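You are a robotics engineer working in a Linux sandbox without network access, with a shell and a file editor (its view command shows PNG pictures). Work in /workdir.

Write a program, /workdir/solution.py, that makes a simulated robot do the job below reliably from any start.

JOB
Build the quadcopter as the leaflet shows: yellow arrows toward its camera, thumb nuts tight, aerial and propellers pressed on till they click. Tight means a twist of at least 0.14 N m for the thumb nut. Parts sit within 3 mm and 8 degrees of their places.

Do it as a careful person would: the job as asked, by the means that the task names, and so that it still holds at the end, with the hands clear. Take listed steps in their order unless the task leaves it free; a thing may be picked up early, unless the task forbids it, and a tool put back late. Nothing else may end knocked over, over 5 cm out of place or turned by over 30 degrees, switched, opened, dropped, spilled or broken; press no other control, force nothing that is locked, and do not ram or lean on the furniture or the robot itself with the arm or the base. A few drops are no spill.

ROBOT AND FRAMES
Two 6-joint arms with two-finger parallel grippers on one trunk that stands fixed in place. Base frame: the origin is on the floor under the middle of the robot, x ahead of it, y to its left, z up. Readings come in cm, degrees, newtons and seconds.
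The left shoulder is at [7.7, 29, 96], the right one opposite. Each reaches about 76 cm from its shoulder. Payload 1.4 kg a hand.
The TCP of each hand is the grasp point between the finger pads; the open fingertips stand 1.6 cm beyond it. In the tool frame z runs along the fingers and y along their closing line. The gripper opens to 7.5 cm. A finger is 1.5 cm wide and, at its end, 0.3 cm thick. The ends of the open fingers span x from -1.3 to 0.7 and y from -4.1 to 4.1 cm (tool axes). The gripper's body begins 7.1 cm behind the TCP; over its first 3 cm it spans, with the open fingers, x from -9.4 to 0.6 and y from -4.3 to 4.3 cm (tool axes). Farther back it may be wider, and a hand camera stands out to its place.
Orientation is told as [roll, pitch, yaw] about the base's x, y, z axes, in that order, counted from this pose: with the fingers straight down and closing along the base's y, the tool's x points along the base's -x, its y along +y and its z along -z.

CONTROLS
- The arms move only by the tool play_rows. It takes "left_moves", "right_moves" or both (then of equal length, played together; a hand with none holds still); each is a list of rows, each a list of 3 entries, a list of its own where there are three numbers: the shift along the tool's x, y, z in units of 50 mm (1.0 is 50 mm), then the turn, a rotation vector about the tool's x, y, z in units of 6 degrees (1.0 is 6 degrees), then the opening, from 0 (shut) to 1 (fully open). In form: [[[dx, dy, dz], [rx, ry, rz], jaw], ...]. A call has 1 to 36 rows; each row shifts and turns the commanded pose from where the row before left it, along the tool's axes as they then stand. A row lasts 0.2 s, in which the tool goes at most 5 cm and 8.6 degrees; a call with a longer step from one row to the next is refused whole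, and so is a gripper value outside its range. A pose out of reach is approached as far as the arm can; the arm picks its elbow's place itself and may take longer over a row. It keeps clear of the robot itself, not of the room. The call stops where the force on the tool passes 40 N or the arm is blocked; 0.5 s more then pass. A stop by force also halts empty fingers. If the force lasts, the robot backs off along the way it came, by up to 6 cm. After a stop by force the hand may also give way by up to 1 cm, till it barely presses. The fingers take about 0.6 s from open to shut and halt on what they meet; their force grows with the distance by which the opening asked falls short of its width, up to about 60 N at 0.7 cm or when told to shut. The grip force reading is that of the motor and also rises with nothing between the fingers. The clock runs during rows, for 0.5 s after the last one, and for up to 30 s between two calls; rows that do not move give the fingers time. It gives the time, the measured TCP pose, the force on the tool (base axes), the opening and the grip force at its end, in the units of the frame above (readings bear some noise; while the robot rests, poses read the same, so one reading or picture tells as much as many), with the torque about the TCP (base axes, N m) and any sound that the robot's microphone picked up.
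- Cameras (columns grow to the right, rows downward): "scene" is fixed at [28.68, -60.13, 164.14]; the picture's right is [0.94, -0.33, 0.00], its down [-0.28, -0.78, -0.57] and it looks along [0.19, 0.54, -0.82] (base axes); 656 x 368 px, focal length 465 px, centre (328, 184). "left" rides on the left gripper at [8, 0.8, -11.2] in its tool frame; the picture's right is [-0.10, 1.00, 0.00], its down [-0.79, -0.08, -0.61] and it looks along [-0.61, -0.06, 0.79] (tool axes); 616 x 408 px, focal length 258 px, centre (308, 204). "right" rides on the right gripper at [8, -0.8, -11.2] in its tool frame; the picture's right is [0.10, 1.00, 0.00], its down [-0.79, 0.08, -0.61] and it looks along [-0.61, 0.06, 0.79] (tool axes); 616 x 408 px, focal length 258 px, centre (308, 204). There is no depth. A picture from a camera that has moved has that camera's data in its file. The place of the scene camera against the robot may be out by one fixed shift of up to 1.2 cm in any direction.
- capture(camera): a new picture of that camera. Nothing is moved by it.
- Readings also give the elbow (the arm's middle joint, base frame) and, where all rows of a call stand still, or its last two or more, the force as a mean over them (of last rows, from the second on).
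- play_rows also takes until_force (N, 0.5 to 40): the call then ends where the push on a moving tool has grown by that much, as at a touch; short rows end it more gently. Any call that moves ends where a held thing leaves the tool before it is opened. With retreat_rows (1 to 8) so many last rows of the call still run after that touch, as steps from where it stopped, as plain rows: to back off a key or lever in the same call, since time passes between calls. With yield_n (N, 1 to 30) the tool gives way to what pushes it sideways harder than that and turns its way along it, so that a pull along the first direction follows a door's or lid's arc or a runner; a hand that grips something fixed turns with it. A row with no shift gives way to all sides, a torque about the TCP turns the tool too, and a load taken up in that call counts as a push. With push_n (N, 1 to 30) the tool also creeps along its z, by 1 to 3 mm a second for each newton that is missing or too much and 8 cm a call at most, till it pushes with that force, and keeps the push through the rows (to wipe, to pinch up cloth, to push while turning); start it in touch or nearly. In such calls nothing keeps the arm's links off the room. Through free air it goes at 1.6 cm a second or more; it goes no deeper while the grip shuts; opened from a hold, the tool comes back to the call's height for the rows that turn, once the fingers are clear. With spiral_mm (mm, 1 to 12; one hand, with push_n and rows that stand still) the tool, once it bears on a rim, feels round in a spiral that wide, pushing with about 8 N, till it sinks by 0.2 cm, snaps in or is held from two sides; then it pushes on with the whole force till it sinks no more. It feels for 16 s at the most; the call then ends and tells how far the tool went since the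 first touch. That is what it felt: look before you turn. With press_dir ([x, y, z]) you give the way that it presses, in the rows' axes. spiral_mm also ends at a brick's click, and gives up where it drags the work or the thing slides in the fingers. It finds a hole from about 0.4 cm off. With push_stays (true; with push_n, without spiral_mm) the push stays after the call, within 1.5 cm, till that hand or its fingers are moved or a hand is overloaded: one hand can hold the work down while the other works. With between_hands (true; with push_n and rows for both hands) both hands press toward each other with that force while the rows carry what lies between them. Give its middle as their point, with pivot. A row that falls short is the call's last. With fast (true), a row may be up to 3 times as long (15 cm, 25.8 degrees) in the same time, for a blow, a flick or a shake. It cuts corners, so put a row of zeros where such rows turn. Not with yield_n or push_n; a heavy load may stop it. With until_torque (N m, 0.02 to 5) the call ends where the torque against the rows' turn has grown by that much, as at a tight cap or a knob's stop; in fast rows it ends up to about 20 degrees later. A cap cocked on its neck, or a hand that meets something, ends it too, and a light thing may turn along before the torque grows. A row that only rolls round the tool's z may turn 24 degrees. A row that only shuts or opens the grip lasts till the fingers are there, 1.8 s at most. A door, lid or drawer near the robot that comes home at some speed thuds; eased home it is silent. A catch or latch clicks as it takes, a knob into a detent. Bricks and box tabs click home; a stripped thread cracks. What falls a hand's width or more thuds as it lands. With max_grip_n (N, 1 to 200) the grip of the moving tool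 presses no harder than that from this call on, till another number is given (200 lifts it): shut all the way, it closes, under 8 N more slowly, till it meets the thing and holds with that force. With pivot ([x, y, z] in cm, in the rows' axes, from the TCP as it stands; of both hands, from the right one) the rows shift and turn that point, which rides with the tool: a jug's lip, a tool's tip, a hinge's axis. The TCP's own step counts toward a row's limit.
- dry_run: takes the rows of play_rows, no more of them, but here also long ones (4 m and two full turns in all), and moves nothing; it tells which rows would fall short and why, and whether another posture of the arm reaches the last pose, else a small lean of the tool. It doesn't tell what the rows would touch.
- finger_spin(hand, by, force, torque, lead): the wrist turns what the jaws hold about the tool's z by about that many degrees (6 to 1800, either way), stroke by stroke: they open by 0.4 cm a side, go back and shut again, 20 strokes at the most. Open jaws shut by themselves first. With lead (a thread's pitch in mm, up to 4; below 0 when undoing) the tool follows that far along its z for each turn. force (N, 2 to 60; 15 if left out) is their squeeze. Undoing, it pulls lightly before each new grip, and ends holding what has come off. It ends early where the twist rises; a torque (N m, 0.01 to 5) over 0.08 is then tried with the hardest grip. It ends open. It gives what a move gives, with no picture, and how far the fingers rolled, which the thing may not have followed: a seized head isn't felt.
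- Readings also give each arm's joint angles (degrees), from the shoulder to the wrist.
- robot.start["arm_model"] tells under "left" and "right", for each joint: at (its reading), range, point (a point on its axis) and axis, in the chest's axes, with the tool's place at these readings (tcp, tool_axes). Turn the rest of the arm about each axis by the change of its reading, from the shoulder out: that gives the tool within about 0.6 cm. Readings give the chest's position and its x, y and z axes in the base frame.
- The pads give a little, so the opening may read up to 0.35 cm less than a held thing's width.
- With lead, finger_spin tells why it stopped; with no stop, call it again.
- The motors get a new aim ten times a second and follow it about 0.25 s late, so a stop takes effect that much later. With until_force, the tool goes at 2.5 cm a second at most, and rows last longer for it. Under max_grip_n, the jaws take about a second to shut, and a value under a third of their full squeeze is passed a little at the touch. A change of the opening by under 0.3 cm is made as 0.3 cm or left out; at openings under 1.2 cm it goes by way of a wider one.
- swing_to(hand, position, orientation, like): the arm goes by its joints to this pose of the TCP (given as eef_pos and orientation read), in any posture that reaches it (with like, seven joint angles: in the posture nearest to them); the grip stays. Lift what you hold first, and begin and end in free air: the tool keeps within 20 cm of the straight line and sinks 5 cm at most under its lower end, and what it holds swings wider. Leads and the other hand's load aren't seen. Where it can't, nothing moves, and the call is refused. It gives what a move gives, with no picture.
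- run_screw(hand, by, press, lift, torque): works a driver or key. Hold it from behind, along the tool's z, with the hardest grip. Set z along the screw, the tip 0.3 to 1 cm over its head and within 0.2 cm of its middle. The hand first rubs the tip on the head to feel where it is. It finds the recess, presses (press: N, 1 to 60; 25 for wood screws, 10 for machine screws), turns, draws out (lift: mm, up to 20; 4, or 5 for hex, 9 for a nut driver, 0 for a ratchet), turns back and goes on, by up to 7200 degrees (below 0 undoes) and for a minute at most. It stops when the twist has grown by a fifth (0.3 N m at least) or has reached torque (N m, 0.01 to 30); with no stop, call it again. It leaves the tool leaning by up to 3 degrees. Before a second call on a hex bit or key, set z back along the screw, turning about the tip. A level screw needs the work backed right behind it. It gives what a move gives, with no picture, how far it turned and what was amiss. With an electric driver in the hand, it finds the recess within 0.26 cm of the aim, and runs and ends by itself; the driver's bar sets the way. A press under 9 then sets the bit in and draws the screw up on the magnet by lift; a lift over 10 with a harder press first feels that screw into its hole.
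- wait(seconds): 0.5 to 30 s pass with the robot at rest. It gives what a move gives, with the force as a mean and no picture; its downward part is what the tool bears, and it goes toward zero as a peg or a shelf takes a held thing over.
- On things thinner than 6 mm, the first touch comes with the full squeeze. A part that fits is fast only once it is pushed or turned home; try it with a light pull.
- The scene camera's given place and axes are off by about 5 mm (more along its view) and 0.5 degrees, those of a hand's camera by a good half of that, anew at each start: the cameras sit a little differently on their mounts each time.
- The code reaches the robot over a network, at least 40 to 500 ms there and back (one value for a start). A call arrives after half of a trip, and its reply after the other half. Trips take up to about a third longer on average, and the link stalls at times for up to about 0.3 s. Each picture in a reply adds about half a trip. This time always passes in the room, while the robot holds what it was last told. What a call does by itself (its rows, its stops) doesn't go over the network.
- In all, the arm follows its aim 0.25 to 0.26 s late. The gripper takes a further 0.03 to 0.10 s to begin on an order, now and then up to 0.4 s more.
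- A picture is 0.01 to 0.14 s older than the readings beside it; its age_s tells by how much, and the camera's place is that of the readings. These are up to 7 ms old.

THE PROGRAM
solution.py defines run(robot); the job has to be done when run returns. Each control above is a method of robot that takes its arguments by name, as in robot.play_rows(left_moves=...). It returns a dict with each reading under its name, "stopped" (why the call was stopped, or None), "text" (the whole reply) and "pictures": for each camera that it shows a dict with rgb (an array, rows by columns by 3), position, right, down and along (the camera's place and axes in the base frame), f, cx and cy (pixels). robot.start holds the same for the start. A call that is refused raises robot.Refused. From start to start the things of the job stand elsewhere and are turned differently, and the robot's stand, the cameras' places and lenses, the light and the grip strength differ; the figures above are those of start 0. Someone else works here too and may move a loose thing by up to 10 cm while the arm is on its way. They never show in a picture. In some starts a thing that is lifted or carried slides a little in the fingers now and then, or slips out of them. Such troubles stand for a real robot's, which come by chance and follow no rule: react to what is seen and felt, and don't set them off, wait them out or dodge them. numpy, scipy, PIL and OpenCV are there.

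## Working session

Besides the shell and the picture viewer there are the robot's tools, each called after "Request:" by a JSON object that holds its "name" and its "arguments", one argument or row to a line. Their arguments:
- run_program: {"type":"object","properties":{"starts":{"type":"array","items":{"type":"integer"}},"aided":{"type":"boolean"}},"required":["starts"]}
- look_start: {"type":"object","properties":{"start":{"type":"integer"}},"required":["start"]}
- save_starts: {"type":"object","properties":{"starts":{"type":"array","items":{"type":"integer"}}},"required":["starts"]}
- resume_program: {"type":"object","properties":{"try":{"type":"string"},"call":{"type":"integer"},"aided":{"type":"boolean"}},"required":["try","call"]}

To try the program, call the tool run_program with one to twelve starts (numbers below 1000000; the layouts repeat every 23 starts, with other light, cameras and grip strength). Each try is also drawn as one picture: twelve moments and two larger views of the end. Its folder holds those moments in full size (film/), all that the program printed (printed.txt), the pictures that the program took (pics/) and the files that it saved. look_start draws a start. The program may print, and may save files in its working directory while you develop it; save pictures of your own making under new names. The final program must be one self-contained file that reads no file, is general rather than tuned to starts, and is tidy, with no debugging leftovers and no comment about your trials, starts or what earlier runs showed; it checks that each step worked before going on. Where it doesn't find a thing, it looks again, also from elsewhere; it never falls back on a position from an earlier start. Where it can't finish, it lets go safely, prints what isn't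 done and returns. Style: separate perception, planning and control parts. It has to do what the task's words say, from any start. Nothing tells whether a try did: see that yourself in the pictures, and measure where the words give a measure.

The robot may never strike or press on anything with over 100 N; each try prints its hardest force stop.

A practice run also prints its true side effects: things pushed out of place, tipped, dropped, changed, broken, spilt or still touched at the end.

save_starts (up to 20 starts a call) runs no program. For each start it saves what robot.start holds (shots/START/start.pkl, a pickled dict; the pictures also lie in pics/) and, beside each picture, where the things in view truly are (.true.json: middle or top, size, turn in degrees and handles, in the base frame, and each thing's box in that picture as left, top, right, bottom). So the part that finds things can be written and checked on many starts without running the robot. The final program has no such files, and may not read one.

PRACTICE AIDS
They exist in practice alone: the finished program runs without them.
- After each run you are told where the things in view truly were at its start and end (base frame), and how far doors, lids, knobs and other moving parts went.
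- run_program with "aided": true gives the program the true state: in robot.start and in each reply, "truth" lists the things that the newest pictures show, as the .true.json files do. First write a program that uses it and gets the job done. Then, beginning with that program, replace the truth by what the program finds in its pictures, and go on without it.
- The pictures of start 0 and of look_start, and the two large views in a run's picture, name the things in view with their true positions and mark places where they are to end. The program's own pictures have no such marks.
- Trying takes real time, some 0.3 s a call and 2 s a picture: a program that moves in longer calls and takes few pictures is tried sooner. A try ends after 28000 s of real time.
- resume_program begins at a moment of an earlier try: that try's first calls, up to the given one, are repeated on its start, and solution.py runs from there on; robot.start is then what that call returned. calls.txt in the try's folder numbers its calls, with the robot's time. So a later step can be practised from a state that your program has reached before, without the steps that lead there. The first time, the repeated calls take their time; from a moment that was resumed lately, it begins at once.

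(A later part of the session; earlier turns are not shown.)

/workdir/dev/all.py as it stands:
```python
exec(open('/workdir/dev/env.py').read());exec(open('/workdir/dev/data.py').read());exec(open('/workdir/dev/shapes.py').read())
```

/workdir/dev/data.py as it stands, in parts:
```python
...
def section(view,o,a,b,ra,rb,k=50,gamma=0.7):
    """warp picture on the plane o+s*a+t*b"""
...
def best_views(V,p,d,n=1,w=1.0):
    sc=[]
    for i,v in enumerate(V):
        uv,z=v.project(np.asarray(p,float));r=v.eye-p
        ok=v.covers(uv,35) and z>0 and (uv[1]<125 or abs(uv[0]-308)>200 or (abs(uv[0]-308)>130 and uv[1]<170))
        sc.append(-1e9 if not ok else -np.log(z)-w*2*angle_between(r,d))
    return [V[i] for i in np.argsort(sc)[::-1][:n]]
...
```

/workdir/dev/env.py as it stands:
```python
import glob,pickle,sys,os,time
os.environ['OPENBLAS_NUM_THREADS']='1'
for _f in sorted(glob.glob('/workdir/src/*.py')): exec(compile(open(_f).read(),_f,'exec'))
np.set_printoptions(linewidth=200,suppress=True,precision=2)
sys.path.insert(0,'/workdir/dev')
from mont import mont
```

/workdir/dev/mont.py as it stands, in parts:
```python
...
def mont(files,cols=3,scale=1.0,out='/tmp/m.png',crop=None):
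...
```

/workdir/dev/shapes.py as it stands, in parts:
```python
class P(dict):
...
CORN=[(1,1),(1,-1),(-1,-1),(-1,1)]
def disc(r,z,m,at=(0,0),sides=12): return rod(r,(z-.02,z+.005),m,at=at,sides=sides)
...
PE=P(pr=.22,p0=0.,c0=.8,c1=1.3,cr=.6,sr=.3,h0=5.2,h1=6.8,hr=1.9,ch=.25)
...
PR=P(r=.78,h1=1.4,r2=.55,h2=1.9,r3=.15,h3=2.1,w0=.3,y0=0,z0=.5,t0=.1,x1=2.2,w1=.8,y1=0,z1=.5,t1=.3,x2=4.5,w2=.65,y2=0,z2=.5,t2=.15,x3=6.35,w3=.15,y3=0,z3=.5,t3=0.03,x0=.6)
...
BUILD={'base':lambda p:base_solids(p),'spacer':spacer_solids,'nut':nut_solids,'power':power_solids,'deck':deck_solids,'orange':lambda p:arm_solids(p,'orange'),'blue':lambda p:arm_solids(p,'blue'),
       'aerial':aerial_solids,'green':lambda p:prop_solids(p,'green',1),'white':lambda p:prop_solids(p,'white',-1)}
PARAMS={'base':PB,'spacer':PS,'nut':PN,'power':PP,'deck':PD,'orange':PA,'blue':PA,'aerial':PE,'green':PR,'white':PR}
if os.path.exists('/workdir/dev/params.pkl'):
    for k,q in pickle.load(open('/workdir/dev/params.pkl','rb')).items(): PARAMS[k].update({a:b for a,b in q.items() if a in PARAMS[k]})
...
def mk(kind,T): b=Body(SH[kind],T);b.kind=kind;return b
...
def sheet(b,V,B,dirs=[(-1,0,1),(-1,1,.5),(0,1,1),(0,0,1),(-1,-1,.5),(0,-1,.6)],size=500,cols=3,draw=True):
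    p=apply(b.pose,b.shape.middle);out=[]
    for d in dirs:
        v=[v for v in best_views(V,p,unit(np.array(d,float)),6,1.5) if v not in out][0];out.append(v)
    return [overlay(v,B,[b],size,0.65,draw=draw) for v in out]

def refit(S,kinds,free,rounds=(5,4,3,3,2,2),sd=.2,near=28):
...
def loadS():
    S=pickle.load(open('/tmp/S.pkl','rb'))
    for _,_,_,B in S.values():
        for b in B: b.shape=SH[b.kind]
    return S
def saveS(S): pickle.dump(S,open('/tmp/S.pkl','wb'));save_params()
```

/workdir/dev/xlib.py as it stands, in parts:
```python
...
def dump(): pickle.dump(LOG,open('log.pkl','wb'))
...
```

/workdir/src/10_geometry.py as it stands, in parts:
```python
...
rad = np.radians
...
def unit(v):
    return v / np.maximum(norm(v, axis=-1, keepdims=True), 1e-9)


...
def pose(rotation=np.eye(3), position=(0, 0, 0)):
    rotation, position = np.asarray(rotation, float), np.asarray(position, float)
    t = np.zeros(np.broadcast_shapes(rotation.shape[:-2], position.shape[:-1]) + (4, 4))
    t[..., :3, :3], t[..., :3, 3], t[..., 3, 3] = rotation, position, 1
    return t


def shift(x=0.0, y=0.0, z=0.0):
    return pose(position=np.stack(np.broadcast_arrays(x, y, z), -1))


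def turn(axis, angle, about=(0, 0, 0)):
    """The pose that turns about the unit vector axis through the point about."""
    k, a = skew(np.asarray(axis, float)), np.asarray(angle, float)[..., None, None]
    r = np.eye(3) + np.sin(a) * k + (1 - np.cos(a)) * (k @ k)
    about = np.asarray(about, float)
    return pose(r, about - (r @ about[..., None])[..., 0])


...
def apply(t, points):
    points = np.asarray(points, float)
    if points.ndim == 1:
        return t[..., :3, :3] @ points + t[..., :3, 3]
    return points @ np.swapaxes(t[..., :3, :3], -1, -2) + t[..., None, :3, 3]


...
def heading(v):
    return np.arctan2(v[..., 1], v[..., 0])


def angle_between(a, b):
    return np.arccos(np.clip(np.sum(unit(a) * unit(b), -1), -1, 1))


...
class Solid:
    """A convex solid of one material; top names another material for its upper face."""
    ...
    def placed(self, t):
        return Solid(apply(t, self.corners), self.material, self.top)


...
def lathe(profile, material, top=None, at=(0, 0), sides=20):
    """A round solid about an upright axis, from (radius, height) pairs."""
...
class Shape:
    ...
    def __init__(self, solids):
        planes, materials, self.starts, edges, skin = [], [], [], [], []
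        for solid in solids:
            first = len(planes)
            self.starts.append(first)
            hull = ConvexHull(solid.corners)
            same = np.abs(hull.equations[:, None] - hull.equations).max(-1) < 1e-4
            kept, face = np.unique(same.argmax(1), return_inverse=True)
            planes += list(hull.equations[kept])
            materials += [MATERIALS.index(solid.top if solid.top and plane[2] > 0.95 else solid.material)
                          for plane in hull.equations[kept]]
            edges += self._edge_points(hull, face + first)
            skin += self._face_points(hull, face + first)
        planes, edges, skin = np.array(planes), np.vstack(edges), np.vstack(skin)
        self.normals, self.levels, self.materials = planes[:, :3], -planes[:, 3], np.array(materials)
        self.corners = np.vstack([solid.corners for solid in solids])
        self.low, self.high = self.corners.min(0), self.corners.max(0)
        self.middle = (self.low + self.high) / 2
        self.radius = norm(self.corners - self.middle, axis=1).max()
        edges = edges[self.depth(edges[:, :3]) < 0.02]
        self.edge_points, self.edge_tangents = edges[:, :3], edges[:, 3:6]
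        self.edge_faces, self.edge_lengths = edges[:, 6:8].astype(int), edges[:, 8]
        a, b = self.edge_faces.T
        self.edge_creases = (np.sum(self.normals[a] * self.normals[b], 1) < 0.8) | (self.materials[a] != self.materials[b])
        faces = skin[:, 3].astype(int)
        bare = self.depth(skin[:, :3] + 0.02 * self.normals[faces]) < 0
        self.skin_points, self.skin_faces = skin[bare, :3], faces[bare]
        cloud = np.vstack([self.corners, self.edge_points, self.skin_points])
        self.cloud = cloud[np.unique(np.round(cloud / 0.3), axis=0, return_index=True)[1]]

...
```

View /tmp/m.png

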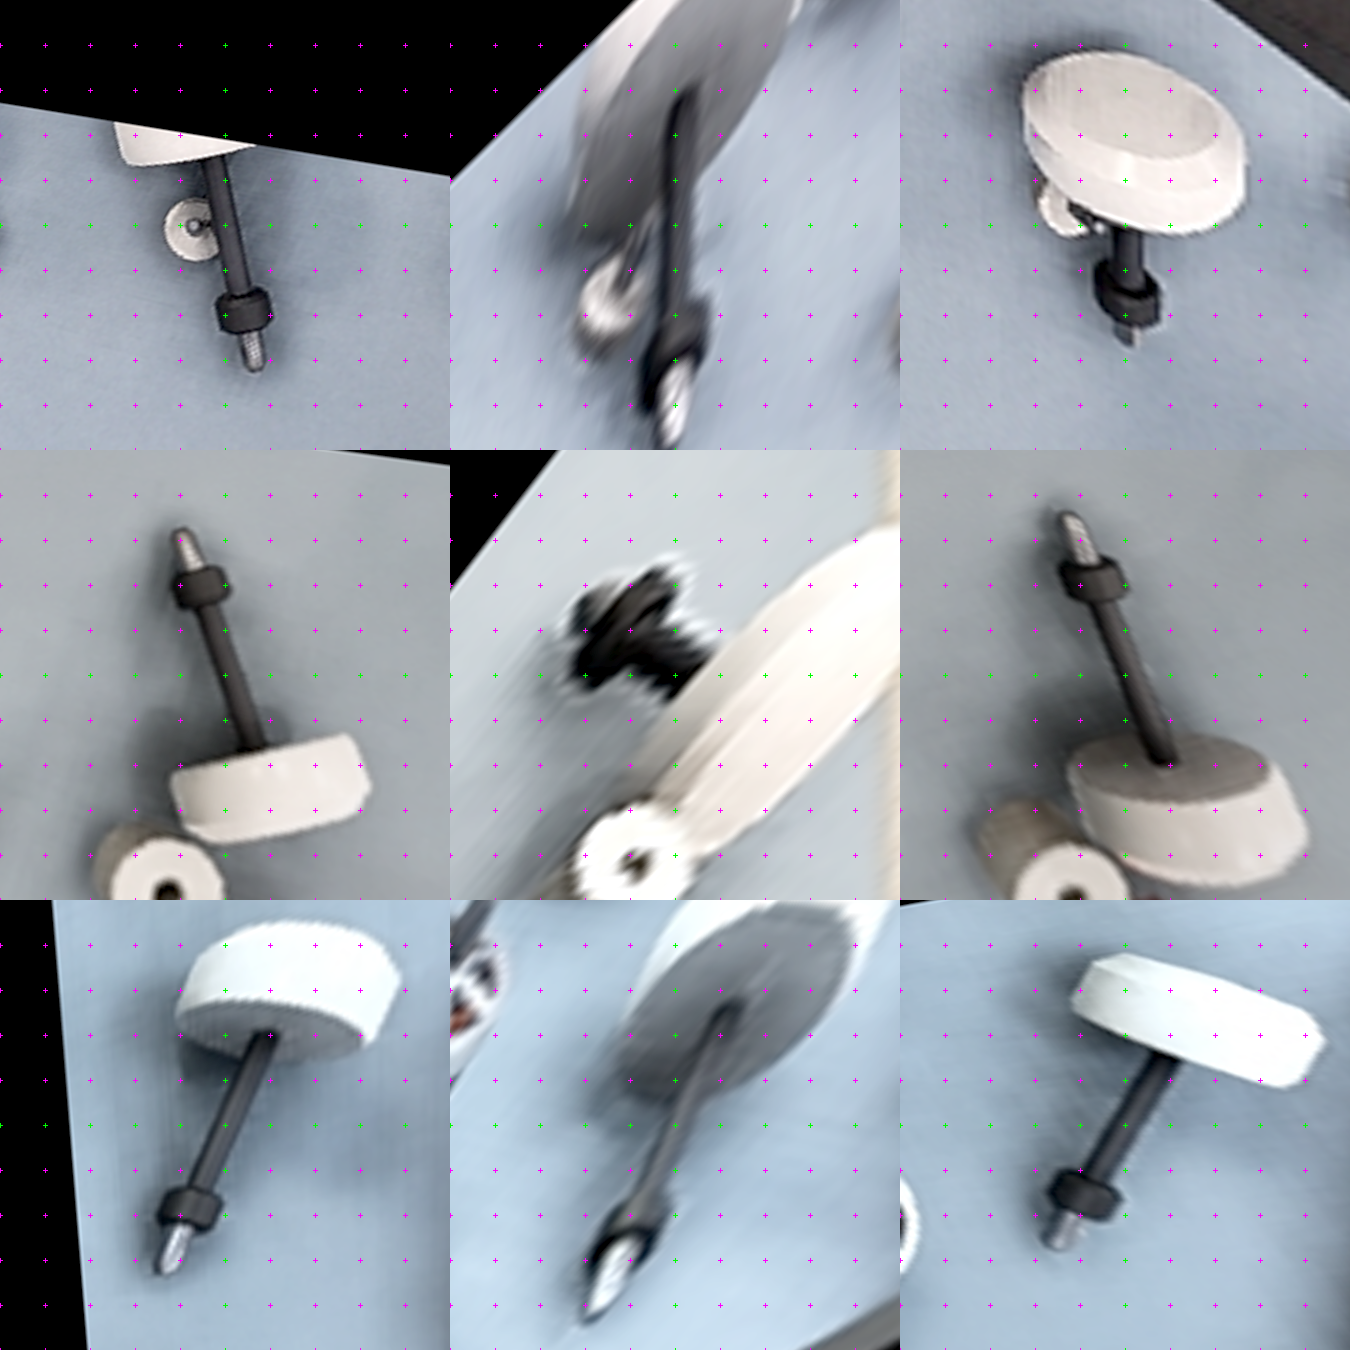

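```bash
cd /workdir; python3 - <<'E'
s=open('dev/shapes.py').read()
a=s.index("PE=P(");b=s.index("PR=P(")
s=s[:a]+"""PE=P(tr=.13,t1=.25,pr=.25,c0=1.,c1=1.7,cr=.6,sr=.28,h0=5.4,h1=6.8,hr=1.9,ch=.35,cr2=1.6)
def aerial_solids(p):
    return [lathe([(p.tr,0),(p.pr,p.t1),(p.pr,p.c0)],'mixed',sides=8),rod(p.cr,(p.c0,p.c1),'dark',sides=12),rod(p.sr,(p.c1,p.h0),'dark',sides=8),lathe([(p.hr,p.h0),(p.hr,p.h1-p.ch),(p.cr2,p.h1)],'white')]
"""+s[b:]
open('dev/shapes.py','w').write(s)
import pickle
q=pickle.load(open('dev/params.pkl','rb'));q.pop('aerial');pickle.dump(q,open('dev/params.pkl','wb'))
E
cat > /tmp/a.py <<'E'
exec(open('/workdir/dev/all.py').read())
import json
S=loadS()
ims=[]
for (s,(st,ch,V,B)),d in zip(S.items(),[(-.19,.98),(.3,-.95),(.42,.9)]):
    T={}
    for f in glob.glob(f'/workdir/shots/{s}/pics/*.true.json'):
        for t in json.load(open(f))['things']: T[t['name']]=t
    c=np.array(T['satellite aerial']['centre'])
    B[:]=[b for b in B if b.kind!='aerial']+[mk('aerial',shift(*c)@turn(Z,heading(np.array(d)))@turn(Y,rad(74))@shift(z=-3.4))]
refit(S,['aerial'],list(PE),rounds=(8,6,4,3,3,2,2),sd=.1)
for s,(st,ch,V,B) in S.items():
    b=B[-1];print(apply(b.pose,[0,0,3.4]),np.degrees(angle_between(b.pose[:3,2],Z)),apply(b.pose,b.shape.corners)[:,2].min())
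    ims+=sheet(b,V,B,dirs=[(0,0,1),(-1,-1,.6),(-1,1,.6),(-1,0,.5)],size=380)
saveS(S);mont(ims,4)
ims=[]
for s,(st,ch,V,B) in S.items():
    for c in [(45,-15,75.8),(45,-33,75.8)]:
        v=best_views(V,np.array(c),Z,w=1)[0]
        ims.append(section(v,c,X,Y,(-13,13),(-12,12),k=22))
mont(ims,3,out='/tmp/m2.png')
E
python3 /tmp/a.py
```

```text
['aerial'] n 1620 trust 0.53 rms 0.37 last step 0.012
tr=0.193(±0.04), t1=0.188(±0.06), pr=0.307, c0=1.101(±0.02), c1=1.796(±0.03), cr=0.624, sr=0.300, h0=5.286(±0.02), h1=6.772(±0.02), hr=1.902, ch=0.411(±0.02), cr2=1.520
[57.29 23.45 76.11] 74.49768617024215 74.78901807041278
[66.04 18.42 76.26] 72.54258888111764 74.96440923971062
[63.1 33.8 76.2] 74.0 74.87966561854569
```

View /tmp/m.png

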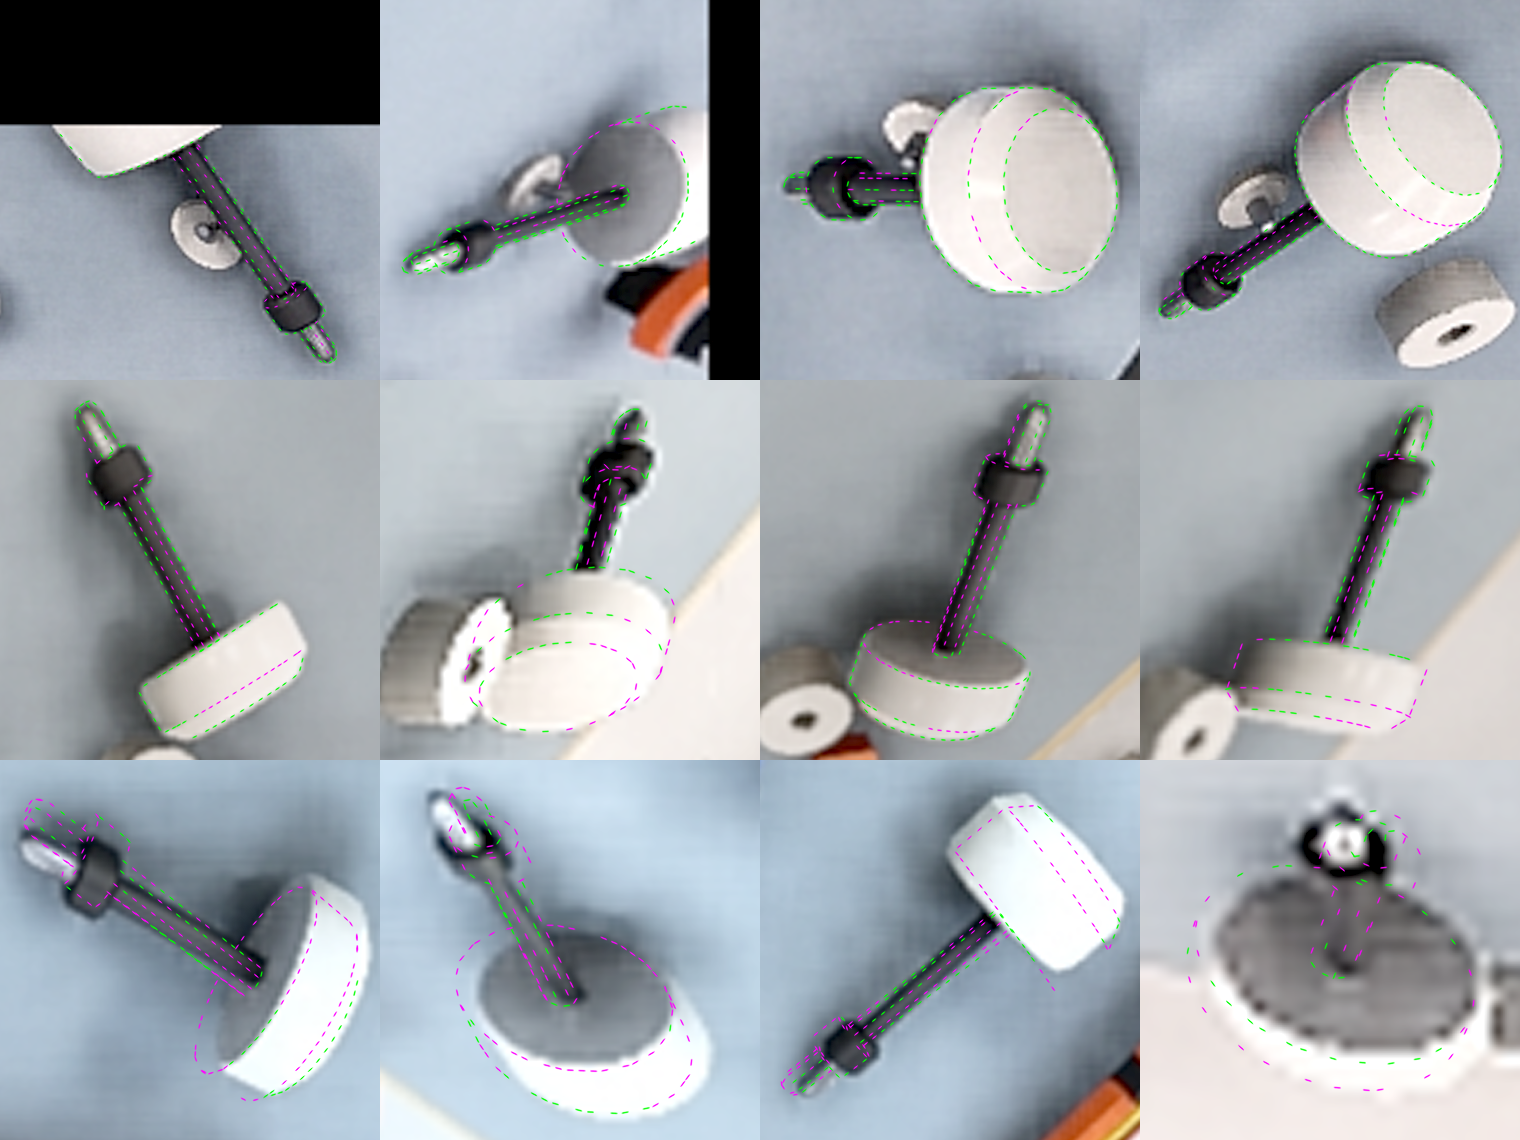

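View /tmp/m2.png

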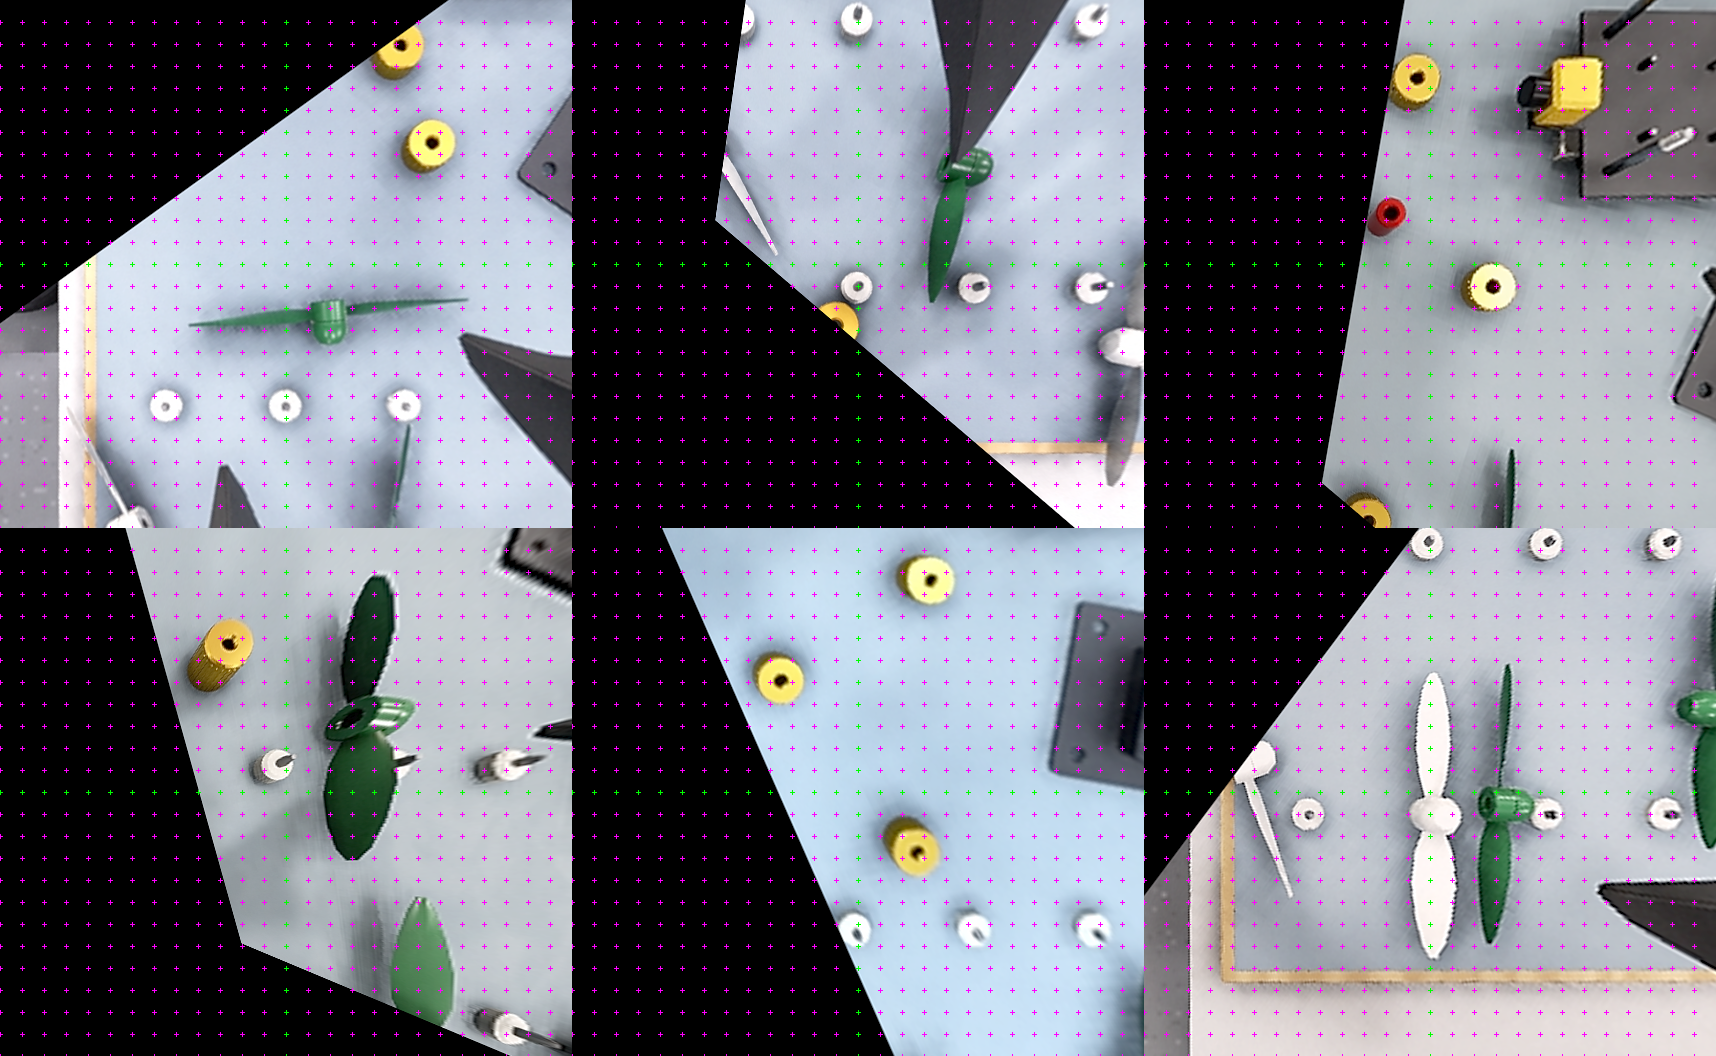

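```bash
cd /workdir; python3 - <<'E'
s=open('dev/shapes.py').read()
a=s.index("PR=P(");b=s.index("SH={}")
s=s[:a]+"""PR=P(r=.75,h1=1.3,r2=.58,h2=1.8,r3=.22,h3=2.05,i=.28,c=3.45,a=2.9,w=.85,z=.55,t=.08,pg=0.,pw=0.)
def prop_solids(p,c,pitch):
    a=np.arange(14)*2*np.pi/14
    pts=np.vstack([np.c_[p.a*np.cos(a),p.w*np.sin(a),0*a],[(u*p.a*.5,0,v*p.t) for u,v in CORN]])
    blade=Solid(pts,c).placed(shift(p.c,0,p.z)@turn(X,pitch))
    return [lathe([(p.r,0),(p.r,p.h1),(p.r2,p.h2),(p.r3,p.h3)],c,sides=12),disc(p.i,.015,'dark'),blade,blade.placed(turn(Z,np.pi))]
"""+s[b:]
s=s.replace("prop_solids(p,'green',1)","prop_solids(p,'green',p.pg)").replace("prop_solids(p,'white',-1)","prop_solids(p,'white',p.pw)")
open('dev/shapes.py','w').write(s)
import pickle
q=pickle.load(open('dev/params.pkl','rb'));q.pop('green');q.pop('white');pickle.dump(q,open('dev/params.pkl','wb'))
s=open('src/10_geometry.py').read();s=s.replace("1) < 0.8) | (self.materials[a]","1) < 0.65) | (self.materials[a]");open('src/10_geometry.py','w').write(s)
E
cat > /tmp/a.py <<'E'
exec(open('/workdir/dev/all.py').read())
import json
S=loadS()
def lying(x,y,dome): return shift(x,y,75.8)@turn(Z,rad(dome))@turn(Y,np.pi/2)@turn(Z,np.pi/2)@shift(z=-1.)
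new={0:[('green',lying(46.9,-17.6,-85)),('green',lying(49.9,-28.6,-8)),('white',lying(37.7,-27.3,-151))],3:[('green',lying(48.7,-29.6,-5))],9:[('white',shift(45.1,-34.1,75.55)@turn(Z,np.pi/2)),('green',lying(48.4,-33.5,-3))]}
for s,(st,ch,V,B) in S.items():
    B[:]=[b for b in B if b.kind not in('green','white')]+[mk(*a) for a in new[s]]
refit(S,['green','white'],['r'],rounds=(10,8,6,4),sd=.01)
refit(S,['green','white'],list(PR),rounds=(6,5,4,3,3,2,2),sd=.15)
ims=[]
for s,(st,ch,V,B) in S.items():
  for b in B:
    if b.kind not in('green','white'): continue
    print(apply(b.pose,[0,0,1.05]),np.degrees(angle_between(b.pose[:3,2],Z)),apply(b.pose,b.shape.corners)[:,2].min())
    ims+=sheet(b,V,B,dirs=[(0,0,1),(-1,0,.5)],size=420)
saveS(S);mont(ims,4)
E
python3 /tmp/a.py
```

```text
['green', 'white'] n 7171 trust 0.61 rms 1.08 last step 0.001
r=0.783
['green', 'white'] n 7449 trust 0.65 rms 0.52 last step 0.026
r=0.776, h1=1.492(±0.02), r2=0.520(±0.02), h2=1.903(±0.02), r3=0.367(±0.03), h3=2.001, i=0.304, c=3.043, a=3.304(±0.02), w=0.849, z=0.534, t=0.120, pg=-0.303, pw=0.314
[ 46.99 -17.68  75.71] 92.33089506607044 74.90550510039388
[ 50.02 -28.58  75.74] 92.34039244411457 74.93467149140231
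[ 37.7  -27.25  75.85] 91.27519027846532 75.04767136982446
[ 48.88 -29.74  75.77] 92.97767220085287 74.959004742706
[ 44.89 -34.    76.81] 0.5961296454269299 75.74809530868008
[ 48.61 -33.57  75.75] 93.9141921656808 74.92745292371053
```

View /tmp/m.png

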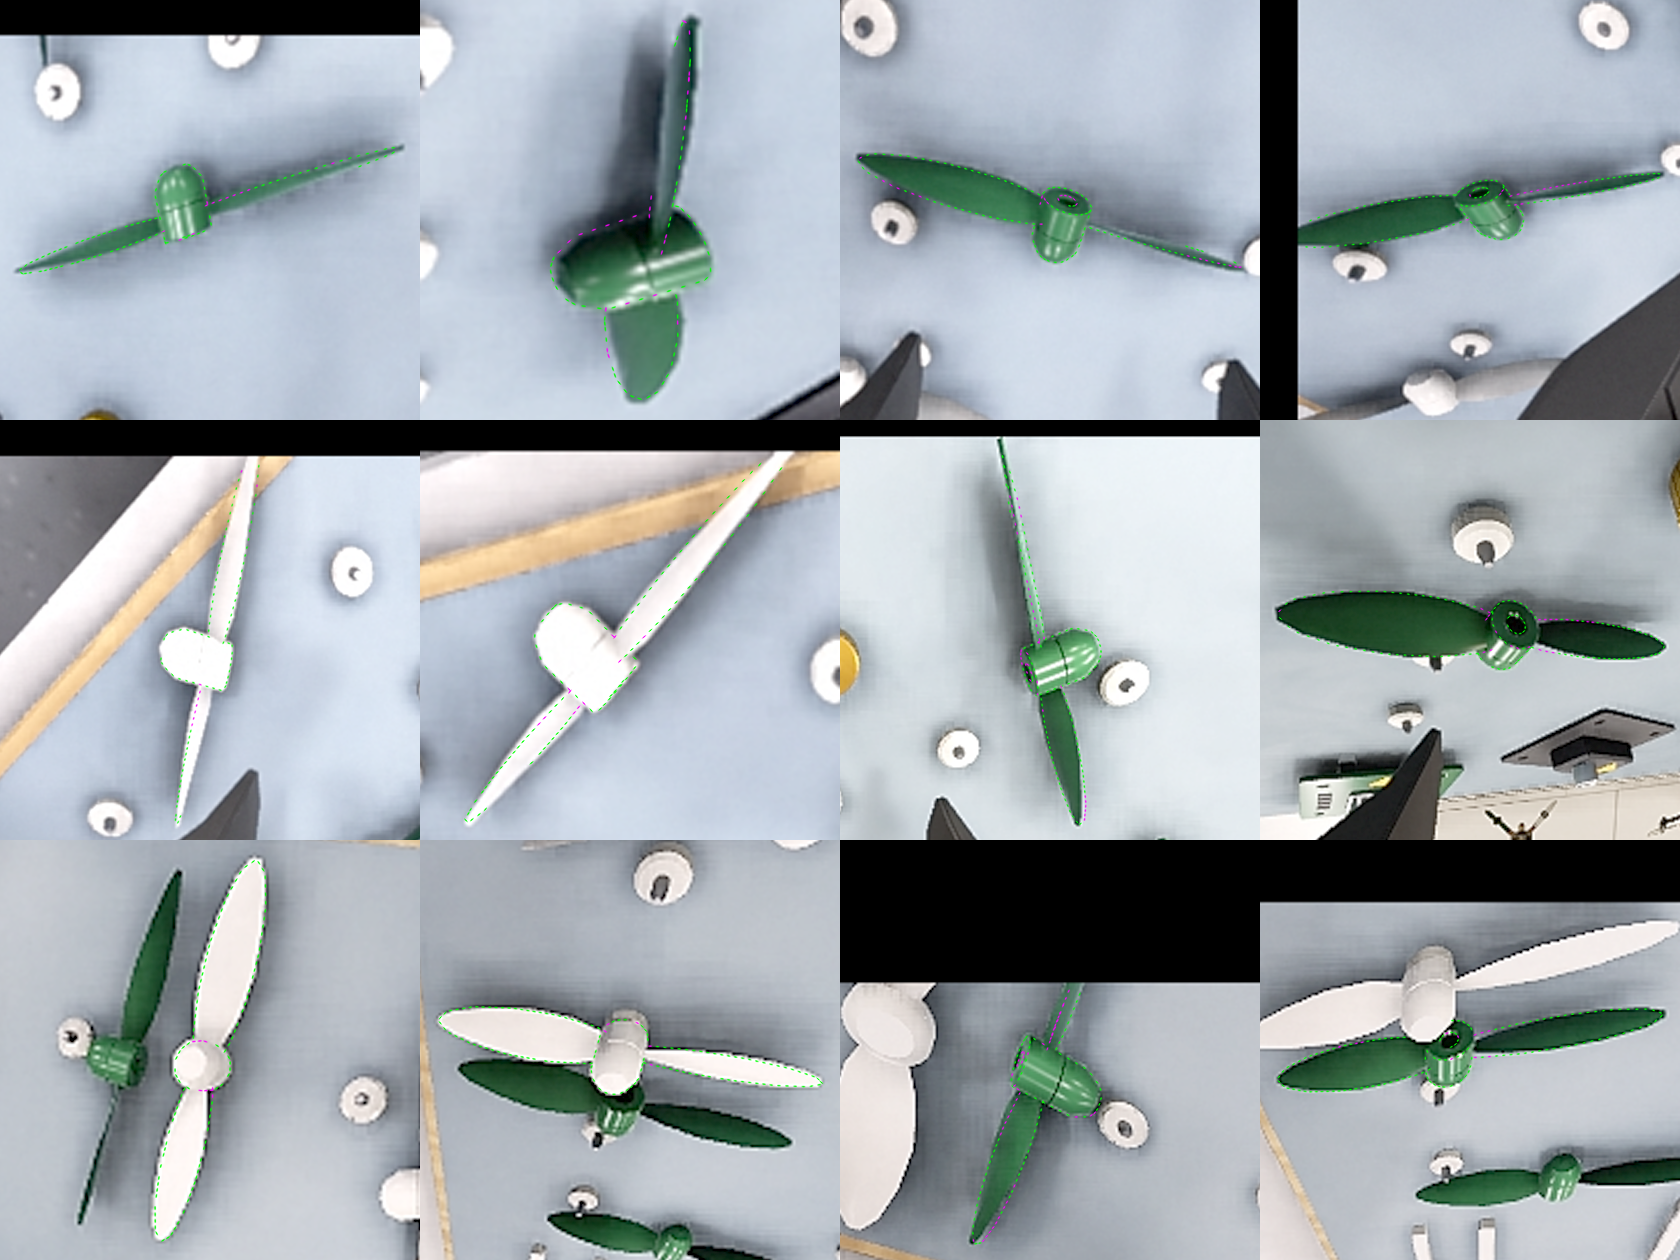

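```bash
cd /workdir; cat > /tmp/a.py <<'E'
exec(open('/workdir/dev/all.py').read())
S=loadS()
PR.update(c=3.35,a=3.0,h1=1.25,r2=.62,h2=1.75,r3=.36,h3=2.08)
refit(S,['green','white'],[k for k in PR if k not in('h1','h2')],rounds=(4,3,3,2,2),sd=.05)
saveS(S)
st,ch,V,B=S[9]
ims=[]
def look(c,ds,h=3):
    for d in ds:
        v=best_views(V,np.array(c),unit(np.array(d,float)),w=1.5)[0]
        a=unit(np.cross(Z,v.eye-c)); 
        ims.append(section(v,c,a,Z if d[2]<1 else np.cross(Z,a),(-h,h),(-h,h),k=200/h))
c=best_views(V,np.array([50.2,-34.1,75.]),Z)[0]
look([39.3,-34.1,75.],[(0,0,1),(-1,0,.3)])
st,ch,V,B=S[0]
for b in B:
    if b.kind in('orange','blue'): print(b.kind,b.pose[:3,3],b.tilt,np.degrees(heading(b.pose[:3,0])))
for c in [(52,30,75),(60,-30,75)]:
    v=best_views(V,np.array(c),Z,w=2)[0];ims.append(section(v,c,X,Y,(-16,16),(-16,16),k=18))
mont(ims,2)
E
python3 /tmp/a.py
```

```text
['green', 'white'] n 7468 trust 0.66 rms 0.54 last step 0.013
r=0.782, r2=0.652, r3=0.406, h3=1.988, i=0.310, c=3.070, a=3.249, w=0.850, z=0.537, t=0.113, pg=-0.304, pw=0.330
orange [48.04 37.04 75.39] 9 -90.61326010476654
orange [62.12 41.08 76.59] 0 -89.96233964381813
blue [37.52 40.64 75.39] 9 -64.42272096487488
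blue [54.29 43.49 76.6 ] 0 -78.34770037004442
```

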